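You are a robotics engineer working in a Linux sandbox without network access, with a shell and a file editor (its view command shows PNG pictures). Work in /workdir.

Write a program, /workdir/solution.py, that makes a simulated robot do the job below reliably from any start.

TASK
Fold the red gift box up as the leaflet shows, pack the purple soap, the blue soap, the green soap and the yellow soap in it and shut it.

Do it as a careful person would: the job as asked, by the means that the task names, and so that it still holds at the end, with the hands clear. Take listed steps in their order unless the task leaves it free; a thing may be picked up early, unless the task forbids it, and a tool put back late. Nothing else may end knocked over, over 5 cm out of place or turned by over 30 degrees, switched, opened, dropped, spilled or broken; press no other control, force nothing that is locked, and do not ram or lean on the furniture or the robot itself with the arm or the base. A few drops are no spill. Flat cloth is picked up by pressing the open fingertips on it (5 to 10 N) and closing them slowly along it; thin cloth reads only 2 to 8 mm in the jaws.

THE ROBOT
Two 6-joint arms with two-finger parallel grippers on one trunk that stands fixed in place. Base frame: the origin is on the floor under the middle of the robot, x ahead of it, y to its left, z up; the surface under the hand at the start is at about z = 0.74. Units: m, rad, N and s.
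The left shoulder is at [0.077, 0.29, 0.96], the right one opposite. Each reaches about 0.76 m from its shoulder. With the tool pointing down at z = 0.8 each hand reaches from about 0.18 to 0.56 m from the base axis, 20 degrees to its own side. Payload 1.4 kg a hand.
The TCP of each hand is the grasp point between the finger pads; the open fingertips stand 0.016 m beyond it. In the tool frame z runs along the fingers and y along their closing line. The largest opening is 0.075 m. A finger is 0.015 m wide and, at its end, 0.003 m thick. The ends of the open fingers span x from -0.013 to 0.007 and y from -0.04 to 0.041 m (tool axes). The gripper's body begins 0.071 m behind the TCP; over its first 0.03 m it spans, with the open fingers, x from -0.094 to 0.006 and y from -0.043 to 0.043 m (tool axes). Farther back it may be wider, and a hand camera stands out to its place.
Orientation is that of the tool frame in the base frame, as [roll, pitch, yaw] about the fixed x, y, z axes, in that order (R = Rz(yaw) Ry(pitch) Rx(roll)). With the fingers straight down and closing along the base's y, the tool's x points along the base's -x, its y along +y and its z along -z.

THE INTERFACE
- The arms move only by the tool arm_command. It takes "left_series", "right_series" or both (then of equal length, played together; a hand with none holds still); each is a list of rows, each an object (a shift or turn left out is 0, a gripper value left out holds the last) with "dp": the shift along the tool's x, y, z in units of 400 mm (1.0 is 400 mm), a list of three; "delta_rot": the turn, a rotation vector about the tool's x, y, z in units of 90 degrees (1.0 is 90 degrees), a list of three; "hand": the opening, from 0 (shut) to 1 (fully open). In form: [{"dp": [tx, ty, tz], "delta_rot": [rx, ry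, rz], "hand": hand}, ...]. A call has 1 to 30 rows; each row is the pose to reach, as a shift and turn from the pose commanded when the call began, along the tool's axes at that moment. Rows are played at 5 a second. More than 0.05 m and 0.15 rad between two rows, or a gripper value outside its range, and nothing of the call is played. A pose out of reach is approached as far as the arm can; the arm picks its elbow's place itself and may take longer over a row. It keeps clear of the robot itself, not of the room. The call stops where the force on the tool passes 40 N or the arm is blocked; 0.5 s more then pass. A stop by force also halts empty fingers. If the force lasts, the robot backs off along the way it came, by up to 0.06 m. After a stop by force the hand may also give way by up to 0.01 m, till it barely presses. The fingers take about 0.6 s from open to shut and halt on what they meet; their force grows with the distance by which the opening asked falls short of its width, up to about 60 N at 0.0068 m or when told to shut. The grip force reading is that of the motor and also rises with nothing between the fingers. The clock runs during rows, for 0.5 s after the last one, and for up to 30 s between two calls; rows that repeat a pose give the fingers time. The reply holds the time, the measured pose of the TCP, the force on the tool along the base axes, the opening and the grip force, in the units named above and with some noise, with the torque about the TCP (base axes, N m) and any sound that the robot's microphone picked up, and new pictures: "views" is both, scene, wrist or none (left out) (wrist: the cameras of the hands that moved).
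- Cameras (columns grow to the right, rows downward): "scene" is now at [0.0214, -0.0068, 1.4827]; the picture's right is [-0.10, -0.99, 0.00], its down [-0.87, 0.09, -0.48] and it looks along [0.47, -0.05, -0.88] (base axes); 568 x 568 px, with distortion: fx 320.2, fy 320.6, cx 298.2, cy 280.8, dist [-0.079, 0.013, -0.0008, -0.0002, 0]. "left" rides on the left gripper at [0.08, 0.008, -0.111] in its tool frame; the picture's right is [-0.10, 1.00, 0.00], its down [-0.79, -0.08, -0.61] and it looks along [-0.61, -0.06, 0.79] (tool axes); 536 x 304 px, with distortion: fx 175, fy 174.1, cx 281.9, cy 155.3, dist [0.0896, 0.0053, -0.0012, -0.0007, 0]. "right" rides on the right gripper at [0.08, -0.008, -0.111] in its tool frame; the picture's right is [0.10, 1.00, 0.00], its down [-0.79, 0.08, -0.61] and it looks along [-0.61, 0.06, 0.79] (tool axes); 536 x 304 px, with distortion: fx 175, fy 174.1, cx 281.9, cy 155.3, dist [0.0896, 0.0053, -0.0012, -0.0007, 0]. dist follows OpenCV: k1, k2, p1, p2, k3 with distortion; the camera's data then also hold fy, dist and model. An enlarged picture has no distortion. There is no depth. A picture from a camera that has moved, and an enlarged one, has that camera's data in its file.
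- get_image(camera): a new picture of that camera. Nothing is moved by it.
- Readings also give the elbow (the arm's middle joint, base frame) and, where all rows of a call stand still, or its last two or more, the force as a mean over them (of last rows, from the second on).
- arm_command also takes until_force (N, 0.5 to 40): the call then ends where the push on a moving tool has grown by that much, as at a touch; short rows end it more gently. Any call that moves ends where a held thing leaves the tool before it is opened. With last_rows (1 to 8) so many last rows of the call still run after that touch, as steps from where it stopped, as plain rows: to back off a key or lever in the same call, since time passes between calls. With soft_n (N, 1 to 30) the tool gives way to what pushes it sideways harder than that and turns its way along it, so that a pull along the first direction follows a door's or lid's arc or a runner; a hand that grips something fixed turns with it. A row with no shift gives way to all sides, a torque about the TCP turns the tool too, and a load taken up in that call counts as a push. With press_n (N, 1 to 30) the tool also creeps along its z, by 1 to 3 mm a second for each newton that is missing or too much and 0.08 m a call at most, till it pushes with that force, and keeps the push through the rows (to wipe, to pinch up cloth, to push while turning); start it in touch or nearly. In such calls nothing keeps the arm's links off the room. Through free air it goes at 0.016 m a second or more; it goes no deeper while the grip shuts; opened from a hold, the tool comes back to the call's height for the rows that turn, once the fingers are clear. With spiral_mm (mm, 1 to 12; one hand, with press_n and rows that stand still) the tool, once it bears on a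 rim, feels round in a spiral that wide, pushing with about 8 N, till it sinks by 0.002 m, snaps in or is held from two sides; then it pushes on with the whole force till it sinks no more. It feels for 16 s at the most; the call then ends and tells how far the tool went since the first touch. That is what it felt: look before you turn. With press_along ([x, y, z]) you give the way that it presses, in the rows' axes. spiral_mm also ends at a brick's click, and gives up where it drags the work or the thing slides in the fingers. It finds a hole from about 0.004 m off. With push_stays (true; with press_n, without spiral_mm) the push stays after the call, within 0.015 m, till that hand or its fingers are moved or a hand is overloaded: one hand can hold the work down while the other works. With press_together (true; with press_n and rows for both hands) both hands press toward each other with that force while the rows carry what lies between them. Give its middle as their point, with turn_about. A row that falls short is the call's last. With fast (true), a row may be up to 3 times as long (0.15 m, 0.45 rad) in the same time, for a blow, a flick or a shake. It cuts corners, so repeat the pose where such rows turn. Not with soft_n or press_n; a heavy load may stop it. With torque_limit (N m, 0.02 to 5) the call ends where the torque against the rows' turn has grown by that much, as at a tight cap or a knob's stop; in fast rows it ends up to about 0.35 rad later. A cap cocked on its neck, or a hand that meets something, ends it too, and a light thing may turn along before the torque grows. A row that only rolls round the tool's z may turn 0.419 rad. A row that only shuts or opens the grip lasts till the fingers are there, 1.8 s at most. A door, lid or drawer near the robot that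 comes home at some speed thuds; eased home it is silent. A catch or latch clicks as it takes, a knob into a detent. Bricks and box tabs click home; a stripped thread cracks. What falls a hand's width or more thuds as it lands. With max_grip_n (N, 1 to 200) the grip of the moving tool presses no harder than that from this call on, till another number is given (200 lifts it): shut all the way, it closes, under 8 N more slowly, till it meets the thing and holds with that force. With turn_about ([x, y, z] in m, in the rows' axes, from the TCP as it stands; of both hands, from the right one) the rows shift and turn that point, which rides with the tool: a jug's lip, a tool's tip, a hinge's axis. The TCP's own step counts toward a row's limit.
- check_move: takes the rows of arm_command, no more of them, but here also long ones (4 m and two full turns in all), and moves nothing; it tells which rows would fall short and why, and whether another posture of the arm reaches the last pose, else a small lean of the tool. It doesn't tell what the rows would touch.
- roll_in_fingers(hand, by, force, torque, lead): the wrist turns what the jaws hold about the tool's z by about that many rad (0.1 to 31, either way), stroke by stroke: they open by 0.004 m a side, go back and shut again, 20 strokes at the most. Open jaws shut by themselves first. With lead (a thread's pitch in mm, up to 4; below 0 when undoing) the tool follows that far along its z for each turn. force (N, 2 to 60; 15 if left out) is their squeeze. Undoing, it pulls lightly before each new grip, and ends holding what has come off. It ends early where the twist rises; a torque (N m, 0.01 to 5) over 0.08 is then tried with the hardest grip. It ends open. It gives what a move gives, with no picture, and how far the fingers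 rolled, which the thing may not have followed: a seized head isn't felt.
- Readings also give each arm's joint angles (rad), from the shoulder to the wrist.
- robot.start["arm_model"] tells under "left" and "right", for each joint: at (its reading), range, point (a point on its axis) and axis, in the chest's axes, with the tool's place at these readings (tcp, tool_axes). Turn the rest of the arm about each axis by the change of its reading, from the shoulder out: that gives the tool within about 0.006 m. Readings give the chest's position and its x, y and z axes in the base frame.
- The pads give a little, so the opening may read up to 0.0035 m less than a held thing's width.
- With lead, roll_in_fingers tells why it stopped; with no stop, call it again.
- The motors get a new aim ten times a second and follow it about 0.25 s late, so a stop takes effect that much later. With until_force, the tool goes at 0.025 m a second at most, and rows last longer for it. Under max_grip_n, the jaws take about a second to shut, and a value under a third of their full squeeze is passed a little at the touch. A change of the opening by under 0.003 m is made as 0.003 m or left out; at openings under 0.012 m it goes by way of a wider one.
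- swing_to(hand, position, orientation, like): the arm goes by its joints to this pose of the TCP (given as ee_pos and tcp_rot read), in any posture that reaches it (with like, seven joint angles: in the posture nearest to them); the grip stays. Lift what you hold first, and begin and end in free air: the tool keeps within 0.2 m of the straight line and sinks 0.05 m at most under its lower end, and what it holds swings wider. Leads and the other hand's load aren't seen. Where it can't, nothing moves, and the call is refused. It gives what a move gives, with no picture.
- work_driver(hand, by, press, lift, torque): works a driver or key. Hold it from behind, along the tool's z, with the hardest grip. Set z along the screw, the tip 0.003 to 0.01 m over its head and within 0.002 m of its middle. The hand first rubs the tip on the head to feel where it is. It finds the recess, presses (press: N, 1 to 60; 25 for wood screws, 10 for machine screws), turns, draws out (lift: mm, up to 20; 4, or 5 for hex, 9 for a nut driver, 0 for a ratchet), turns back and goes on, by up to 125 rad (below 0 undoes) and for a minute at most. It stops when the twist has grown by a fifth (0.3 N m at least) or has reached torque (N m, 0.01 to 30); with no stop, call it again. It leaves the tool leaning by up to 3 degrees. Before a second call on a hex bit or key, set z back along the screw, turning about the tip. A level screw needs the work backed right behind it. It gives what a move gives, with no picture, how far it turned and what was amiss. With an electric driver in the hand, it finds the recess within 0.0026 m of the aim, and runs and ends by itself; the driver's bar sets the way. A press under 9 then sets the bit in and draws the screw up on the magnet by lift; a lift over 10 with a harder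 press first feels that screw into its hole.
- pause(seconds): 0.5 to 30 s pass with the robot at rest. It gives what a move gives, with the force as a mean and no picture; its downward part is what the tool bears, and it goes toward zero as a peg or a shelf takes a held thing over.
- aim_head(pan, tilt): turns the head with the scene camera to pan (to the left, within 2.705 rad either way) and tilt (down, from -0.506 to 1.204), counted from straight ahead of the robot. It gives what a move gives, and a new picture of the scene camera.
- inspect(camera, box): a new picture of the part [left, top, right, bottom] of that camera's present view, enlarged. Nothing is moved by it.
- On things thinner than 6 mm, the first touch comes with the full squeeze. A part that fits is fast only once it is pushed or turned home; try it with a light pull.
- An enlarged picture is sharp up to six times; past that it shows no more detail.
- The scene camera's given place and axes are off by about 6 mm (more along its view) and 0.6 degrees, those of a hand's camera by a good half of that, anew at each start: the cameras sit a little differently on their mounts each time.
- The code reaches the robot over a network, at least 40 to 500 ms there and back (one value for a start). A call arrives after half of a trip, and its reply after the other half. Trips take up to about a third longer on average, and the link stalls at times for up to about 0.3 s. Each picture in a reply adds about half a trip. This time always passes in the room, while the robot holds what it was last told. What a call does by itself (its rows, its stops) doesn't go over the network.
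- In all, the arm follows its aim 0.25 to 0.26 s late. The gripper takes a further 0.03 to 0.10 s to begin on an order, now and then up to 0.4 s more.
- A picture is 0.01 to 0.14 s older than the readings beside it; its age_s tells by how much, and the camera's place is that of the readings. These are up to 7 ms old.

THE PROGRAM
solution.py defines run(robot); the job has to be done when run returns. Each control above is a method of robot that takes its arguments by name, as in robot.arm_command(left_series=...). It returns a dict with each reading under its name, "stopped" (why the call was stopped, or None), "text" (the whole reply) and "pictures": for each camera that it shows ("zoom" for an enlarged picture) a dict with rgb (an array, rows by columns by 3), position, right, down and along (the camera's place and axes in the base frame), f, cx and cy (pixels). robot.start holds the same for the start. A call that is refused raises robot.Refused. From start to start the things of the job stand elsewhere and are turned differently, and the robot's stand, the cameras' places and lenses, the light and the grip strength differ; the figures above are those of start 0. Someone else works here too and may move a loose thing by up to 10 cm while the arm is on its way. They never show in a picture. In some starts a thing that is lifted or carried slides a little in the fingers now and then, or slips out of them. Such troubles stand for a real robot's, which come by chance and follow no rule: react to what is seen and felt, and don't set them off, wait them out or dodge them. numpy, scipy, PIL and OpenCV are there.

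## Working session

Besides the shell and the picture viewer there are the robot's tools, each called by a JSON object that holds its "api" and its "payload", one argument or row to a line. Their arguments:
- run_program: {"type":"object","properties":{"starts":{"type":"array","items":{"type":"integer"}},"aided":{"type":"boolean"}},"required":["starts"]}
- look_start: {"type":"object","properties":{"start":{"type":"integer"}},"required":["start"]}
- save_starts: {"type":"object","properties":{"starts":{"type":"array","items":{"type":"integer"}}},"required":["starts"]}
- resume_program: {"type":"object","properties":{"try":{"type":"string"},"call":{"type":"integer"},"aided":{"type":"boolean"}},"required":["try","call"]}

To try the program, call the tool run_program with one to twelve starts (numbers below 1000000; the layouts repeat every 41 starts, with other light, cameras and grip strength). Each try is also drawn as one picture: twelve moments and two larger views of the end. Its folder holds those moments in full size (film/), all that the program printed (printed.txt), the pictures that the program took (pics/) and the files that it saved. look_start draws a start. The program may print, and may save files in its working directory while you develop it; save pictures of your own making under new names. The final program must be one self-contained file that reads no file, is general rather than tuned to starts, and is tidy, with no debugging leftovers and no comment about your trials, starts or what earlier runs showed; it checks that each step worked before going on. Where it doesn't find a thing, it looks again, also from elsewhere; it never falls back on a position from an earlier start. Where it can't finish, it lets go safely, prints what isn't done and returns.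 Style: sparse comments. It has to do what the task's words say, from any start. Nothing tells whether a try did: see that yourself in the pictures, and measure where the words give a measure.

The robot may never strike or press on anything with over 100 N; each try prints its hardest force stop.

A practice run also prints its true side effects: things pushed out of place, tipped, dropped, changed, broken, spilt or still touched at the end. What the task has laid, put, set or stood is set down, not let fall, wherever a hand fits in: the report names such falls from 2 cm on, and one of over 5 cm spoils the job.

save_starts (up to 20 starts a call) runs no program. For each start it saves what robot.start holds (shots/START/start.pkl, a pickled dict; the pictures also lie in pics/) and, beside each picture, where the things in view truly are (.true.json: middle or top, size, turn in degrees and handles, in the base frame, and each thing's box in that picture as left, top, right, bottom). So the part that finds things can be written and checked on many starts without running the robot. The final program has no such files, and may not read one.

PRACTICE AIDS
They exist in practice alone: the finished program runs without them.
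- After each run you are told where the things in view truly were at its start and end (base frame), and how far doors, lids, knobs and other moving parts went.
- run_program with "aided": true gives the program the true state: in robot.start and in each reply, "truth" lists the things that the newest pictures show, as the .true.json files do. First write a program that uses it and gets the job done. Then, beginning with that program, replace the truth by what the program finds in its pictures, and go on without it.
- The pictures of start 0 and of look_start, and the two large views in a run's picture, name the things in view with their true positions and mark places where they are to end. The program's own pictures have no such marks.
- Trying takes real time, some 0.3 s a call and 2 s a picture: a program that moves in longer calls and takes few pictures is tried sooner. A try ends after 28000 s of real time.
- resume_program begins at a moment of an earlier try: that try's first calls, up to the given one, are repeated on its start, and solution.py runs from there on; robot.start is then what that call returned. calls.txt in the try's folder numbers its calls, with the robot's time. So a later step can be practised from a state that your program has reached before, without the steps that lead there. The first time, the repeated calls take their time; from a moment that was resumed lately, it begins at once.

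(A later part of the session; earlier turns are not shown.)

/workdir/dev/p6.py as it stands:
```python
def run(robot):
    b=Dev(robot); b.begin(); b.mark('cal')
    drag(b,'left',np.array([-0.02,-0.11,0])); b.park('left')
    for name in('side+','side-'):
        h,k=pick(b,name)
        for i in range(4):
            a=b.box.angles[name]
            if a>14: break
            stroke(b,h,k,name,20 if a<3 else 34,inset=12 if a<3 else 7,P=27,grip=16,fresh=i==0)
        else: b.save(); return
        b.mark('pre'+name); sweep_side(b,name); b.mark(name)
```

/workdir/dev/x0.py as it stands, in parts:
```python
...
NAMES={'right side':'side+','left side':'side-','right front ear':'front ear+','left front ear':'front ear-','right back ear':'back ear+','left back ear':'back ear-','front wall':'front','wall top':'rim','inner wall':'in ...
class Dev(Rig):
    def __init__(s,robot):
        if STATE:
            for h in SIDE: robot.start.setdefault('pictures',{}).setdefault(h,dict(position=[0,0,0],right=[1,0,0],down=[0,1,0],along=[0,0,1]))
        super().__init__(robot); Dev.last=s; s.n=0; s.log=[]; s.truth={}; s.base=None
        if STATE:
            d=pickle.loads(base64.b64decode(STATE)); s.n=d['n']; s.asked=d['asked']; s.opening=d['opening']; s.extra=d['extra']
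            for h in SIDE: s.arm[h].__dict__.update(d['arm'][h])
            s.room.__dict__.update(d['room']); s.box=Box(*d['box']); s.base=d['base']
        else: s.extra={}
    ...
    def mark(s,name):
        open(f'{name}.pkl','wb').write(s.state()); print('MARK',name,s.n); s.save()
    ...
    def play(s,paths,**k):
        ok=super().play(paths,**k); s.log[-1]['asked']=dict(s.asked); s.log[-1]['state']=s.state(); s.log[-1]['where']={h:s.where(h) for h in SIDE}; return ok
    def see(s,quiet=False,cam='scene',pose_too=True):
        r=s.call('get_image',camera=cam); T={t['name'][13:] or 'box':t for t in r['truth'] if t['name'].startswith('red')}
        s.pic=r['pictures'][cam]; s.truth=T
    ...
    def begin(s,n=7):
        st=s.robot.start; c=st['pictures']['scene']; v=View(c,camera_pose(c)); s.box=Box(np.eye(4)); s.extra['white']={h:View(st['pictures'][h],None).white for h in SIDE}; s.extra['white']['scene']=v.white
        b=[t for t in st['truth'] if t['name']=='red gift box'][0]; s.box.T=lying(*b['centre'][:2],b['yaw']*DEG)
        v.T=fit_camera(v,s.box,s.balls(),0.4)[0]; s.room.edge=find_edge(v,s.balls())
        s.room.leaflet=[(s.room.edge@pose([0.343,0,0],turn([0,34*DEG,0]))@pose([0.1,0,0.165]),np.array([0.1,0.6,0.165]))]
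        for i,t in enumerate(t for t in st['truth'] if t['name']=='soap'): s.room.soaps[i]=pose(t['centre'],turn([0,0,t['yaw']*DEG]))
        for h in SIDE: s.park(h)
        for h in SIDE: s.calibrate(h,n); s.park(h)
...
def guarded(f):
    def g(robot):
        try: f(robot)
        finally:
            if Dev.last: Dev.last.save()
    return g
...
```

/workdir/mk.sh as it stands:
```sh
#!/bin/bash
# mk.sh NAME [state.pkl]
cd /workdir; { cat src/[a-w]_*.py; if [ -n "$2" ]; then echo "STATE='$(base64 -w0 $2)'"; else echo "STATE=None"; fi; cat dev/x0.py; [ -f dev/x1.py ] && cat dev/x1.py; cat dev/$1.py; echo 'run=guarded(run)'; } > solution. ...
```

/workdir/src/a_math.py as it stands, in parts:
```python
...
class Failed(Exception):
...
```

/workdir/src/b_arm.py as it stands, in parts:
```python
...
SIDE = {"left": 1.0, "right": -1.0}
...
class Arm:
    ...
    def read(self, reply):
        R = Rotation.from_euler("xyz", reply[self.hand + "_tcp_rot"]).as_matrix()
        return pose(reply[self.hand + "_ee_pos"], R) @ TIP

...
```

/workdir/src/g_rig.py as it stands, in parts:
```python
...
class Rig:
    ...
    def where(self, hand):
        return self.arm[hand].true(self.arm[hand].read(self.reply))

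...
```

```bash
cd /workdir
python - <<'E'
s=open('dev/x0.py').read()
s=s.replace("s.log[-1]['where']={h:s.where(h) for h in SIDE}; return ok","s.log[-1]['where']={h:s.where(h) for h in SIDE}\n        if not ok and s.strict: raise Failed('cut')\n        return ok")
s=s.replace("class Dev(Rig):","class Dev(Rig):\n    strict=True")
s=s.replace("        try: f(robot)\n","        try: f(robot)\n        except Failed as e: print('FAILED',e)\n")
open('dev/x0.py','w').write(s)
s=open('dev/p6.py').read().replace("b.begin(); b.mark('cal')","pass").replace("[-0.02,-0.11,0]","[0.05,-0.14,0]"); open('dev/p6.py','w').write(s)
E
./mk.sh p6 runs/028_start26/cal.pkl
```

```text
(no output)
```

{"api": "resume_program", "payload": {
  "try": "028_start26",
  "call": 35,
  "aided": true
}}

```text
start 26: the program ran to its end; ended at 202 s after 62 calls; force stops 1, the hardest at 43 N; side effects: gift box is still touched; picture: runs/029_start26/film.png
truly, at the start (base frame, m): red gift box middle [0.345, 0.168, 0.741], turned 169.0 degrees; soap middle [0.288, 0.456, 0.75], turned -57.0 degrees; red gift box inside top [0.345, 0.166, 0.743], turned 169.0 degrees; soap middle [0.395, 0.471, 0.75], turned 144.0 degrees; soap middle [0.395, 0.575, 0.75], turned -58.0 degrees; soap middle [0.527, 0.494, 0.75], turned -169.0 degrees; red gift box back wall middle [0.325, 0.059, 0.741], turned to -0.0 degrees (shut 90.0, open 0.0); red gift box lid middle [0.305, -0.045, 0.741], turned to 0.0 degrees (shut 90.0, open 0.0); red gift box right back ear middle [0.211, 0.081, 0.741], turned to 0.0 degrees (shut 90.0, open 0.0); red gift box right lid wing middle [0.201, -0.028, 0.741], turned to 0.0 degrees (shut 90.0, open 0.0); red gift box left lid wing middle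 [0.408, -0.068, 0.741], turned to 0.0 degrees (shut 90.0, open 0.0); red gift box lid flap middle [0.286, -0.144, 0.741], turned to 0.0 degrees (shut 90.0, open 0.0); red gift box right side middle [0.231, 0.189, 0.741], turned to 0.0 degrees (shut 90.0, open 0.0); red gift box left back ear middle [0.438, 0.038, 0.741], turned to 0.0 degrees (shut 90.0, open 0.0); red gift box left side middle [0.459, 0.146, 0.741], turned to 0.0 degrees (shut 90.0, open 0.0); red gift box front wall middle [0.366, 0.276, 0.741], turned to -0.0 degrees (shut 90.0, open 0.0)
truly, at the end (base frame, m): red gift box middle [0.387, 0.05, 0.741], turned 168.0 degrees; soap middle [0.288, 0.456, 0.75], turned -57.0 degrees; red gift box inside top [0.386, 0.049, 0.743], turned 168.0 degrees; soap middle [0.395, 0.471, 0.75], turned 144.0 degrees; soap middle [0.395, 0.575, 0.75], turned -58.0 degrees; soap middle [0.527, 0.494, 0.75], turned -169.0 degrees; red gift box left side middle [0.499, 0.026, 0.749], turned to 17.6 degrees (shut 90.0, open 0.0); red gift box left back ear middle [0.475, -0.082, 0.749], turned to 0.1 degrees (shut 90.0, open 0.0); red gift box back wall middle [0.363, -0.058, 0.742], turned to 0.1 degrees (shut 90.0, open 0.0); red gift box front wall middle [0.41, 0.159, 0.742], turned to 0.2 degrees (shut 90.0, open 0.0); red gift box wall top middle [0.416, 0.185, 0.742], turned to -0.0 degrees (shut 90.0, open 0.0); gift box leaflet middle [0.641, 0.125, 0.875], turned -91.0 degrees; red gift box inner wall middle [0.422, 0.212, 0.742], turned to -0.0 degrees (shut 90.0, open 0.0); red gift box right side middle [0.294, 0.071, 0.765], turned to 80.7 degrees (shut 90.0, open 0.0); red gift box left lid wing middle [0.443, -0.187, 0.742], turned to 0.0 degrees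 (shut 90.0, open 0.0); red gift box right back ear middle [0.266, -0.036, 0.764], turned to -9.6 degrees (shut 90.0, open 0.0)
truly, parts that move: red gift box back wall turns from 90 (shut) to 0 (open) degrees: -0 at the start, -0 to 0.1 on the way, 0.1 at the end; red gift box lid turns from 90 (shut) to 0 (open) degrees: 0 at the start, -0.1 to 0 on the way, 0 at the end; red gift box right back ear turns from 90 (shut) to 0 (open) degrees: 0 at the start, -22.8 to 0.2 on the way, -9.6 at the end; red gift box right lid wing turns from 90 (shut) to 0 (open) degrees: 0 at the start, 0 to 0 on the way, 0 at the end; red gift box left lid wing turns from 90 (shut) to 0 (open) degrees: 0 at the start, 0 to 0 on the way, 0 at the end; red gift box lid flap turns from 90 (shut) to 0 (open) degrees: 0 at the start, 0 to 0 on the way, 0 at the end; red gift box right side turns from 90 (shut) to 0 (open) degrees: 0 at the start, 0 to 145.1 on the way, 80.7 at the end; red gift box left back ear turns from 90 (shut) to 0 (open) degrees: 0 at the start, 0 to 0.1 on the way, 0.1 at the end
l [108.3   1.9  10.2] e [ 37. -19.  32.] [-6. -9.  3.] F [-4.  1. 26.] o 43.9
60 back l [112.2   1.8   6.7] e [ 23. -16.  17.] [-4. -5.  1.] F [-1.  1. 25.] o 43.7
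61 up l [123.    0.6  34.7] e [1. 1. 1.] [ 0. -1. -0.] F [-2.  2. -1.] o 74.6
    62 {'side+': 21.2} [[0.388, 0.053, 0.741], 167.0, 0]
MARK preside+ 62
19.0 right 1 20 0 0 5.275649770548105
  ! 65 the left forearm leant on something, up to 7 N
65 pin l [-42.3 -56.1  -2.3] e [ 4. 23. 35.] [ 9. -3.  2.] F [-2. -4. 25.] o 0.0
67 in r [112.2   0.6  17.5] e [1. 1. 1.] [-0. -0. -0.] F [1. 0. 1.] o 60.0
68 40 M 0.16 r [97.3  0.7 29.9] e [16.  2. -6.] [-0. -4. -0.] F [ 5. -1. -1.] o 51.3
    69 {'side+': 39.8} [[0.388, 0.053, 0.741], 167.0, 0]
70 68 M 0.19 r [84.5  1.  40.8] e [11.  3. -5.] [ 0. -3. -0.] F [ 3. -5. -4.] o 36.4
    71 {'side+': 70.2} [[0.388, 0.053, 0.741], 167.0, 0]
72 96 M 0.23 r [69.2  1.3 40.1] e [16.  5. -5.] [ 1. -4. -0.] F [ 5.  2. -1.] o 30.8
    73 {'side+': 99.3} [[0.388, 0.052, 0.741], 167.0, 0]
74 124 M 0.39 r [56.2  1.8 33.3] e [15.  6. -0.] [ 1. -4. -0.] F [7. 5. 0.] o 30.8
    75 {'side+': 122.3} [[0.388, 0.052, 0.741], 167.0, 0]
76 151 M 0.46 r [49.6  2.7 24.2] e [13.  6.  8.] [ 1. -3. -1.] F [ 4.  3. 12.] o 30.6
    77 {'side+': 138.2, 'back ear+': -7.2, 'front ear+': -7.2} [[0.388, 0.052, 0.741], 167.0, 0]
78 170 M 0.69 r [48.3  3.2 18.5] e [ 9.  5. 16.] [ 1. -2. -0.] F [ 1.  0. 21.] o 30.4
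    79 {'side+': 145.1, 'back ear+': -22.8, 'front ear+': -22.8} [[0.388, 0.052, 0.741], 167.0, 0]
    82 {'side+': 80.9, 'back ear+': -9.6, 'front ear+': -9.6} [[0.388, 0.052, 0.741], 167.0, 0]
    86 {'front ear+': -9.6, 'side+': 80.9} [[0.386, 0.051, 0.742], 168.0, 0]
MARK side+ 86
side- [(np.float64(5.1), 'left', 1), (np.float64(9.7), 'left', -1), (np.float64(-30.5), 'right', 1), (np.float64(-35.8), 'right', -1)]
89 shut 60 14 l [-107.6   -3.2   -5.7] e [-4. 16. 21.] [ 5.  0. -0.] F [-1. -1. 24.] o 61.9
90 turned 12 l [-99.6  -4.4   2.3] e [-27.  20.  24.] [6. 5. 1.] F [-0. -1. 26.] o 60.2
91 back l [-106.2   -3.7   -3.2] e [-6. 16. 20.] [5. 1. 0.] F [ 2.  0. 25.] o 61.5
92 up l [-115.8    0.3   35.6] e [1. 0. 2.] [0. 1. 0.] F [ 4.  0. -0.] o 75.0
    93 {'side-': 6.7, 'side+': 80.8} [[0.387, 0.051, 0.741], 168.0, 0]
96 shut 55 15 l [-109.2   -3.8   -5.8] e [-4. 15. 21.] [5. 1. 0.] F [-2.  0. 24.] o 58.8
  ! 97 stopped in row 6 (left hand): the force on the tool passed its limit at 43 N (the readings are from after the stop); the commanded pose is now the measured one
FAILED cut
```

```bash
cd /workdir; head -45 runs/029*/printed.txt | cut -c1-170
```

```text
37 pin l [-0.6  1.5  0.9] e [ 2. -0.  2.] [-0. -0.  0.] F [-2.  1.  8.] o 0.0
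    40 {} [[0.385, 0.053, 0.741], 167.0, 0]
side+ [(np.float64(-1.1), 'left', 1), (np.float64(17.0), 'left', -1), (np.float64(-5.1), 'right', 1), (np.float64(-60.4), 'right', -1)]
44 shut 60 15 l [113.3   0.4  -1.4] e [-13.  -7.   9.] [-3.  4.  0.] F [ 1.  2. 22.] o 55.8
45 turned 0 l [105.8   2.3   6.7] e [  9. -14.  14.] [-4. -2.  1.] F [-0. -0. 20.] o 46.4
46 back l [108.8   0.7   0.5] e [-6. -9.  9.] [-3.  2.  0.] F [ 0.  0. 25.] o 46.6
47 up l [118.8  -0.5  33.8] e [ 2. -0.  0.] [-0. -0. -0.] F [-3.  2. -1.] o 74.6
    48 {'side+': 3.3} [[0.385, 0.053, 0.741], 167.0, 0]
51 shut 55 15 l [115.3   0.8  -1.4] e [-13.  -7.   9.] [-3.  4. -0.] F [ 2.  2. 23.] o 51.7
52 turned 13 l [108.9   2.4  10.7] e [ 37. -18.  32.] [-6. -9.  3.] F [ 2. -0. 25.] o 43.5
53 back l [112.8   2.    7.1] e [ 24. -15.  18.] [-4. -6.  1.] F [-1.  2. 22.] o 43.5
54 up l [122.3  -0.1  33.7] e [0. 0. 0.] [-0. -0. -0.] F [-1.  2. -1.] o 74.6
    55 {'side+': 12.3} [[0.387, 0.053, 0.741], 167.0, 0]
58 shut 54 15 l [114.8   0.6  -1.4] e [-13.  -7.   9.] [-3.  4. -0.] F [ 2.  1. 22.] o 50.8
59 turned 15 l [108.3   1.9  10.2] e [ 37. -19.  32.] [-6. -9.  3.] F [-4.  1. 26.] o 43.9
60 back l [112.2   1.8   6.7] e [ 23. -16.  17.] [-4. -5.  1.] F [-1.  1. 25.] o 43.7
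61 up l [123.    0.6  34.7] e [1. 1. 1.] [ 0. -1. -0.] F [-2.  2. -1.] o 74.6
    62 {'side+': 21.2} [[0.388, 0.053, 0.741], 167.0, 0]
MARK preside+ 62
19.0 right 1 20 0 0 5.275649770548105
  ! 65 the left forearm leant on something, up to 7 N
65 pin l [-42.3 -56.1  -2.3] e [ 4. 23. 35.] [ 9. -3.  2.] F [-2. -4. 25.] o 0.0
67 in r [112.2   0.6  17.5] e [1. 1. 1.] [-0. -0. -0.] F [1. 0. 1.] o 60.0
68 40 M 0.16 r [97.3  0.7 29.9] e [16.  2. -6.] [-0. -4. -0.] F [ 5. -1. -1.] o 51.3
    69 {'side+': 39.8} [[0.388, 0.053, 0.741], 167.0, 0]
70 68 M 0.19 r [84.5  1.  40.8] e [11.  3. -5.] [ 0. -3. -0.] F [ 3. -5. -4.] o 36.4
    71 {'side+': 70.2} [[0.388, 0.053, 0.741], 167.0, 0]
72 96 M 0.23 r [69.2  1.3 40.1] e [16.  5. -5.] [ 1. -4. -0.] F [ 5.  2. -1.] o 30.8
    73 {'side+': 99.3} [[0.388, 0.052, 0.741], 167.0, 0]
74 124 M 0.39 r [56.2  1.8 33.3] e [15.  6. -0.] [ 1. -4. -0.] F [7. 5. 0.] o 30.8
    75 {'side+': 122.3} [[0.388, 0.052, 0.741], 167.0, 0]
76 151 M 0.46 r [49.6  2.7 24.2] e [13.  6.  8.] [ 1. -3. -1.] F [ 4.  3. 12.] o 30.6
    77 {'side+': 138.2, 'back ear+': -7.2, 'front ear+': -7.2} [[0.388, 0.052, 0.741], 167.0, 0]
78 170 M 0.69 r [48.3  3.2 18.5] e [ 9.  5. 16.] [ 1. -2. -0.] F [ 1.  0. 21.] o 30.4
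    79 {'side+': 145.1, 'back ear+': -22.8, 'front ear+': -22.8} [[0.388, 0.052, 0.741], 167.0, 0]
    82 {'side+': 80.9, 'back ear+': -9.6, 'front ear+': -9.6} [[0.388, 0.052, 0.741], 167.0, 0]
    86 {'front ear+': -9.6, 'side+': 80.9} [[0.386, 0.051, 0.742], 168.0, 0]
MARK side+ 86
side- [(np.float64(5.1), 'left', 1), (np.float64(9.7), 'left', -1), (np.float64(-30.5), 'right', 1), (np.float64(-35.8), 'right', -1)]
89 shut 60 14 l [-107.6   -3.2   -5.7] e [-4. 16. 21.] [ 5.  0. -0.] F [-1. -1. 24.] o 61.9
90 turned 12 l [-99.6  -4.4   2.3] e [-27.  20.  24.] [6. 5. 1.] F [-0. -1. 26.] o 60.2
91 back l [-106.2   -3.7   -3.2] e [-6. 16. 20.] [5. 1. 0.] F [ 2.  0. 25.] o 61.5
92 up l [-115.8    0.3   35.6] e [1. 0. 2.] [0. 1. 0.] F [ 4.  0. -0.] o 75.0
    93 {'side-': 6.7, 'side+': 80.8} [[0.387, 0.051, 0.741], 168.0, 0]
96 shut 55 15 l [-109.2   -3.8   -5.8] e [-4. 15. 21.] [5. 1. 0.] F [-2.  0. 24.] o 58.8
```

```bash
cd /workdir; ls; cat mk.sh; wc -l src/*.py dev/*.py
```

```text
__pycache__
ck.pkl
dev
mk.sh
pics
runs
shots
solution.py
src
start0
#!/bin/bash
# mk.sh NAME [state.pkl]
cd /workdir; { cat src/[a-w]_*.py; if [ -n "$2" ]; then echo "STATE='$(base64 -w0 $2)'"; else echo "STATE=None"; fi; cat dev/x0.py; [ -f dev/x1.py ] && cat dev/x1.py; cat dev/$1.py; echo 'run=guarded(run)'; } > solution.py; python -m py_compile solution.py
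    81 src/a_math.py
   129 src/b_arm.py
    79 src/c_box.py
    87 src/d_room.py
    50 src/e_camera.py
   196 src/f_see.py
   122 src/g_rig.py
   131 dev/L.py
     8 dev/S.py
     4 dev/ck.py
    22 dev/e1.py
    27 dev/e10.py
    20 dev/e2.py
    20 dev/e3.py
    37 dev/e4.py
    27 dev/e5.py
    28 dev/e6.py
    23 dev/e7.py
    29 dev/e8.py
    34 dev/e9.py
    23 dev/kin.py
    33 dev/lay.py
    63 dev/lib0.py
    33 dev/lib1.py
    13 dev/mont.py
    14 dev/p1.py
    21 dev/p2.py
    10 dev/p3.py
    19 dev/p4.py
     8 dev/p5.py
    11 dev/p6.py
    17 dev/t1.py
    13 dev/t10.py
    10 dev/t11.py
    11 dev/t2.py
    28 dev/t3.py
    42 dev/t4.py
    19 dev/t5.py
    30 dev/t6.py
    10 dev/t7.py
    12 dev/t8.py
    11 dev/u.py
    47 dev/vis0.py
    85 dev/x0.py
   104 dev/x1.py
  1841 total
```

```bash
cd /workdir; cat src/a_math.py src/b_arm.py src/c_box.py
```

```text
import cv2
import numpy as np
from scipy.ndimage import map_coordinates
from scipy.optimize import least_squares
from scipy.spatial.transform import Rotation

MM, DEG = 0.001, np.pi / 180
EX, EY, UP = np.eye(3)
TABLE = 0.74


class Failed(Exception):
    pass


def unit(v):
    v = np.asarray(v, float)
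    return v / np.linalg.norm(v, axis=-1, keepdims=True)


def dot(a, b):
    return (a * b).sum(-1)


def turn(w):
    return Rotation.from_rotvec(w).as_matrix()


def rotvec(R):
    return Rotation.from_matrix(R[..., :3, :3]).as_rotvec()


def pose(p=(0, 0, 0), R=np.eye(3)):
    p, R = np.asarray(p, float), np.asarray(R, float)
    T = np.zeros(np.broadcast_shapes(p.shape[:-1], R.shape[:-2]) + (4, 4))
    T[..., :3, :3], T[..., :3, 3], T[..., 3, 3] = R, p, 1
    return T


def inv(T):
    R = np.swapaxes(T[..., :3, :3], -1, -2)
    return pose(-(R @ T[..., :3, 3:])[..., 0], R)


def apply(T, P):
    return np.asarray(P, float) @ T[:3, :3].T + T[:3, 3]


def shifted(T, d):
    return pose(T[..., :3, 3] + d, T[..., :3, :3])


def backed(T, d):
    return shifted(T, -d * T[..., :3, 2])


def frame(z, x):
    z = unit(z)
    x = unit(x - z * dot(np.asarray(x, float), z)[..., None])
    return np.stack([x, np.cross(z, x), z + 0 * x], -1)


def gap(A, B):
    """Shift and turn (world axes) that lead from A to B."""
    return np.r_[B[:3, 3] - A[:3, 3], rotvec(B[:3, :3] @ A[:3, :3].T)]


def nudged(T, d):
    return pose(T[:3, 3] + d[:3], turn(d[3:]) @ T[:3, :3])


def between(A, B, step=0.04, swing=0.13):
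    d = gap(A, B)
    n = max(1, int(np.ceil(max(np.linalg.norm(d[:3]) / step, np.linalg.norm(d[3:]) / swing))))
    return [nudged(A, d * i / n) for i in range(1, n + 1)]


def wrap(a, period=2 * np.pi):
    return (a + period / 2) % period - period / 2


# A hand's pose is that of the point between its fingertips.
SIDE = {"left": 1.0, "right": -1.0}
OTHER = {"left": "right", "right": "left"}
TIP = pose([-0.003, 0, 0.016])
WRIST = np.array([-0.0408, 0, -0.1824])
LOW = np.array([-2.583, -1.536, 0.035, -1.536, 0.035, -2.059])
HIGH = np.array([3.019, 2.059, 3.054, 1.536, 3.107, 2.059])
UPPER, FORE, NECK, KINK, JAWS = 0.264, 0.2522, 0.074, 0.2402, 0.075

# Spheres (x, y, z, radius) that fill a finger and the rest of the hand.
FINGER = MM * np.array([
    [5, 1.5, -2, 2], [-5, 1.5, -2, 2], [5, 3, -15, 3], [-6, 3, -15, 3], [-18, 3, -15, 3], [3, 6, -30, 6],
    [-14, 5, -30, 5], [-31, 5, -30, 5], [0, 11, -48, 9], [-25, 10, -48, 9], [-48, 8, -48, 8],
    [-2, 16, -66, 11], [-30, 16, -66, 11], [-58, 14, -66, 11], [-80, 12, -75, 11]])
PALM = MM * np.array([[x, y, -100, 18] for x in (-6, -41, -76) for y in (-28, 0, 28)]
                     + [[-41, 0, -135, 36], [83, 0, -127, 17], [55, 0, -135, 8], [28, 0, -140, 8]])
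LINK_RADII = MM * np.array([30, 36, 44, 38, 38, 40, 42, 48, 44, 44, 44, 60])
N_FINGERS = 2 * len(FINGER)
N_HAND = N_FINGERS + len(PALM)
RADII = np.r_[FINGER[:, 3], FINGER[:, 3], PALM[:, 3], LINK_RADII]


def links(hand, q):
    """The hand's pose and the places of shoulder, elbow, fourth joint and wrist."""
    s = SIDE[hand]
    q = np.asarray(q, float)
    a, b, c, d, e, f = (q[..., i, None] for i in range(6))
    out = np.cos(a) * EX - s * np.sin(a) * EY
    across = np.cross(UP, out)

    def bent(angle):
        return out * np.sin(angle) + UP * np.cos(angle)

    shoulder = [0.06, 0.3 * s, 0.96] + 0.02 * out
    elbow = shoulder + UPPER * bent(b)
    fourth = elbow + FORE * bent(b + c - KINK)
    u = bent(b + c + d)
    wrist = fourth + NECK * u
    z = u * np.sin(e) - s * across * np.cos(e)
    x = np.cross(across, u)
    x = x * np.cos(f) - s * np.cross(z, x) * np.sin(f)
    R = np.stack([x, np.cross(z, x), z], -1)
    return pose(wrist - R @ WRIST, R), shoulder, elbow, fourth, wrist


def joints(hand, T):
    """Joint angles for a pose, and how far (rad) they stay from their limits."""
    s = SIDE[hand]
    R = T[..., :3, :3]
    d = T[..., :3, 3] + R @ WRIST - [0.06, 0.3 * s, 0.96]
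    out = unit(d * [1, 1, 0])
    across, x, z = np.cross(UP, out), R[..., 0], R[..., 2]
    pitch = np.arctan2(dot(z, out), z[..., 2]) % (2 * np.pi)
    u = out * np.sin(pitch)[..., None] + UP * np.cos(pitch)[..., None]
    x0 = np.cross(across, u)
    e = d - NECK * u - 0.02 * out
    reach = np.linalg.norm(e, axis=-1)
    bend = np.arccos(np.clip((reach ** 2 - UPPER ** 2 - FORE ** 2) / (2 * UPPER * FORE), -1, 1))
    second = np.arctan2(dot(e, out), e[..., 2]) - np.arctan2(FORE * np.sin(bend), UPPER + FORE * np.cos(bend))
    q = np.stack([-s * np.arctan2(out[..., 1], out[..., 0]), second, bend + KINK, pitch - second - bend - KINK,
                  np.pi / 2 + s * np.arcsin(np.clip(dot(z, across), -1, 1)),
                  -s * np.arctan2(dot(np.cross(x0, x), z), dot(x0, x))], -1)
    room = np.minimum(q - LOW, HIGH - q - [0, 0, 0, 0, 0.2, 0]).min(-1)
    return q, np.minimum(np.minimum(room, q[..., 4] - 0.25), (UPPER + FORE - reach) * 8)


def spheres(hand, q, opening):
    T, shoulder, elbow, fourth, wrist = links(hand, q)
    finger = FINGER[:, :3] + [0, opening / 2, 0]
    P = np.r_[finger, finger * [1, -1, 1], PALM[:, :3]] @ np.swapaxes(T[..., :3, :3], -1, -2) + T[..., None, :3, 3]
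    arm = [wrist, (wrist + fourth) / 2]
    arm += [fourth + (elbow - fourth) * t for t in (0, 0.2, 0.4, 0.6, 0.8)]
    arm += [elbow + (shoulder - elbow) * t for t in (0, 0.25, 0.5, 0.75, 1)]
    return np.concatenate([P, np.stack(arm, -2)], -2)


class Arm:
    """Where an arm truly is for its readings; learnt from what its camera sees."""
    SPREAD = np.r_[0.02, 0.02, 0.02, 0.05, 0.04, 0.04, [0.003] * 3, [0.007] * 3, 0.008, 0.008, 0.003]

    def __init__(self, hand, start):
        self.hand = hand
        self.errors = np.zeros(len(self.SPREAD))
        self.mount = inv(self.read(start)) @ camera_pose(start["pictures"][hand])
        self.views = []

    def read(self, reply):
        R = Rotation.from_euler("xyz", reply[self.hand + "_tcp_rot"]).as_matrix()
        return pose(reply[self.hand + "_ee_pos"], R) @ TIP

    def slack(self, q, errors):
        pitch = q[..., 1:4].sum(-1, keepdims=True)
        return errors[:6] + np.sin(pitch) * [0, 0, 0.003, 0.012, 0, 0]

    def true(self, T, errors=None):
        errors = self.errors if errors is None else errors
        q = joints(self.hand, T)[0]
        off = T[..., :3, 3] - links(self.hand, q)[0][..., :3, 3]
        return shifted(links(self.hand, q + self.slack(q, errors))[0], errors[12:15] + off)

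    def solve(self, T):
        q, room = joints(self.hand, shifted(T, -self.errors[12:15]))
        asked = q - self.slack(q, self.errors)
        return q, np.minimum(room, np.minimum(asked - LOW, HIGH - asked).min(-1))

    def order(self, T):
        q = self.solve(T)[0]
        return links(self.hand, q - self.slack(q, self.errors))[0]

    def at(self, q):
        return shifted(links(self.hand, q)[0], self.errors[12:15])

    def camera(self, T, errors=None):
        errors = self.errors if errors is None else errors
        return self.true(T, errors) @ nudged(self.mount, errors[6:12])

    def learn(self, reading, seen):
        self.views.append((reading, seen))
        readings, seen = (np.array(v) for v in zip(*self.views))
        tip = inv(self.mount)

        def misfit(errors):
            A, B = self.camera(readings, errors) @ tip, seen @ tip
            turned = rotvec(A[:, :3, :3] @ np.swapaxes(B[:, :3, :3], 1, 2))
            return np.r_[(A - B)[:, :3, 3].ravel() / 0.0013, turned.ravel() / 0.005, errors / self.SPREAD]

        self.errors = least_squares(misfit, self.errors, loss="soft_l1", f_scale=2, x_scale=self.SPREAD).x


# The blank in mm: x to its right side, y to the lid. Each panel has a parent, the middle of its crease,
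# the way from there to its free edge, and an outline.
def mirrored(half):
    return half + [(-x, y) for x, y in half[::-1]]


PANELS = {
    "base": (None, (0, 0), (1, 0), mirrored([(91.5, -86.5), (91.5, 86.5)])),
    "front": ("base", (0, -86.5), (0, -1), mirrored([(91.5, -86.5), (91.5, -134.6)])),
    "rim": ("front", (0, -134.6), (0, -1), mirrored([(88.5, -134.6), (88.5, -141.4)])),
    "inner": ("rim", (0, -141.4), (0, -1),
              mirrored([(88.5, -141.4), (85.5, -186), (68, -186), (66, -189), (34, -189), (32, -186)])),
    "back": ("base", (0, 86.5), (0, 1), mirrored([(91.5, 86.5), (91.5, 134.5)])),
    "lid": ("back", (0, 134.5), (0, 1), mirrored([(87, 134.5), (87, 297.7)])),
    "flap": ("lid", (0, 297.7), (0, 1), mirrored([(82, 297.7), (71, 336.5)]))}
for _mark, _s in (("+", 1), ("-", -1)):
    for _name, _parent, _crease, _way, _outline in (
            ("side", "base", (91.5, 0), (1, 0), [(91.5, -83.2), (139.7, -83.2), (139.7, 83.2), (91.5, 83.2)]),
            ("front ear", "side" + _mark, (116, -83.2), (0, -1),
             [(94.5, -83.2), (94.5, -141.7), (129, -141.7), (138, -123), (138, -83.2)]),
            ("back ear", "side" + _mark, (116, 83.2), (0, 1),
             [(94.5, 83.2), (94.5, 137.3), (128, 137.3), (138, 119), (138, 83.2)]),
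            ("wing", "lid", (87, 216), (1, 0),
             [(87, 141), (96, 146), (106, 153), (116, 166), (127, 184), (127, 276), (87, 290)])):
        PANELS[_name + _mark] = (_parent, (_s * _crease[0], _crease[1]), (_s * _way[0], _way[1]),
                                 [(_s * x, y) for x, y in _outline])
HALF_CARD = 1.5 * MM
FLAT, OUTLINE, EXTENT = {}, {}, {}
for _name, (_parent, _crease, _way, _outline) in PANELS.items():
    FLAT[_name] = pose(MM * np.r_[_crease, 0], frame(UP, np.r_[_way, 0.0]))
    _P = apply(inv(FLAT[_name]), MM * np.c_[_outline, np.zeros(len(_outline))])
    OUTLINE[_name] = _P if np.cross(_P, np.roll(_P, -1, 0))[:, 2].sum() > 0 else _P[::-1]
    EXTENT[_name] = pose((_P.max(0) + _P.min(0)) / 2), (_P.max(0) - _P.min(0)) / 2 + HALF_CARD * UP
CREASES = [name for name in PANELS if name != "base"]
JOINT = {name: inv(FLAT[PANELS[name][0]]) @ FLAT[name] for name in CREASES}


def hinge(degrees):
    c, s = np.cos(degrees * DEG), np.sin(degrees * DEG)
    return np.array([[c, 0, -s, 0], [0, 1, 0, 0], [s, 0, c, 0], [0, 0, 0, 1]])


def lying(x, y, yaw):
    return pose([x, y, TABLE + HALF_CARD], turn([0, 0, yaw]))


class Box:
    """The base's pose and each crease's angle in degrees."""

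    def __init__(self, T, angles=None):
        self.T = T
        self.angles = dict(angles or dict.fromkeys(CREASES, 0.0))

    def but(self, angles=(), T=None):
        return Box(self.T if T is None else T, {**self.angles, **dict(angles)})

    def frames(self):
        F = {"base": self.T}
        for name in CREASES:
            F[name] = F[PANELS[name][0]] @ JOINT[name] @ hinge(self.angles[name])
        return F

    def point(self, x, y, z):
        return apply(self.T, MM * np.array([x, y, z - 1.5]))

    def way(self, x, y, z):
        return self.T[:3, :3] @ unit([x, y, z])

    def blocks(self, without=()):
        return [(F @ EXTENT[name][0], EXTENT[name][1]) for name, F in self.frames().items() if name not in without]

    def corners(self):
        return np.concatenate([apply(F, OUTLINE[name]) for name, F in self.frames().items()])

    @property
    def yaw(self):
        return np.arctan2(self.T[1, 0], self.T[0, 0])
```

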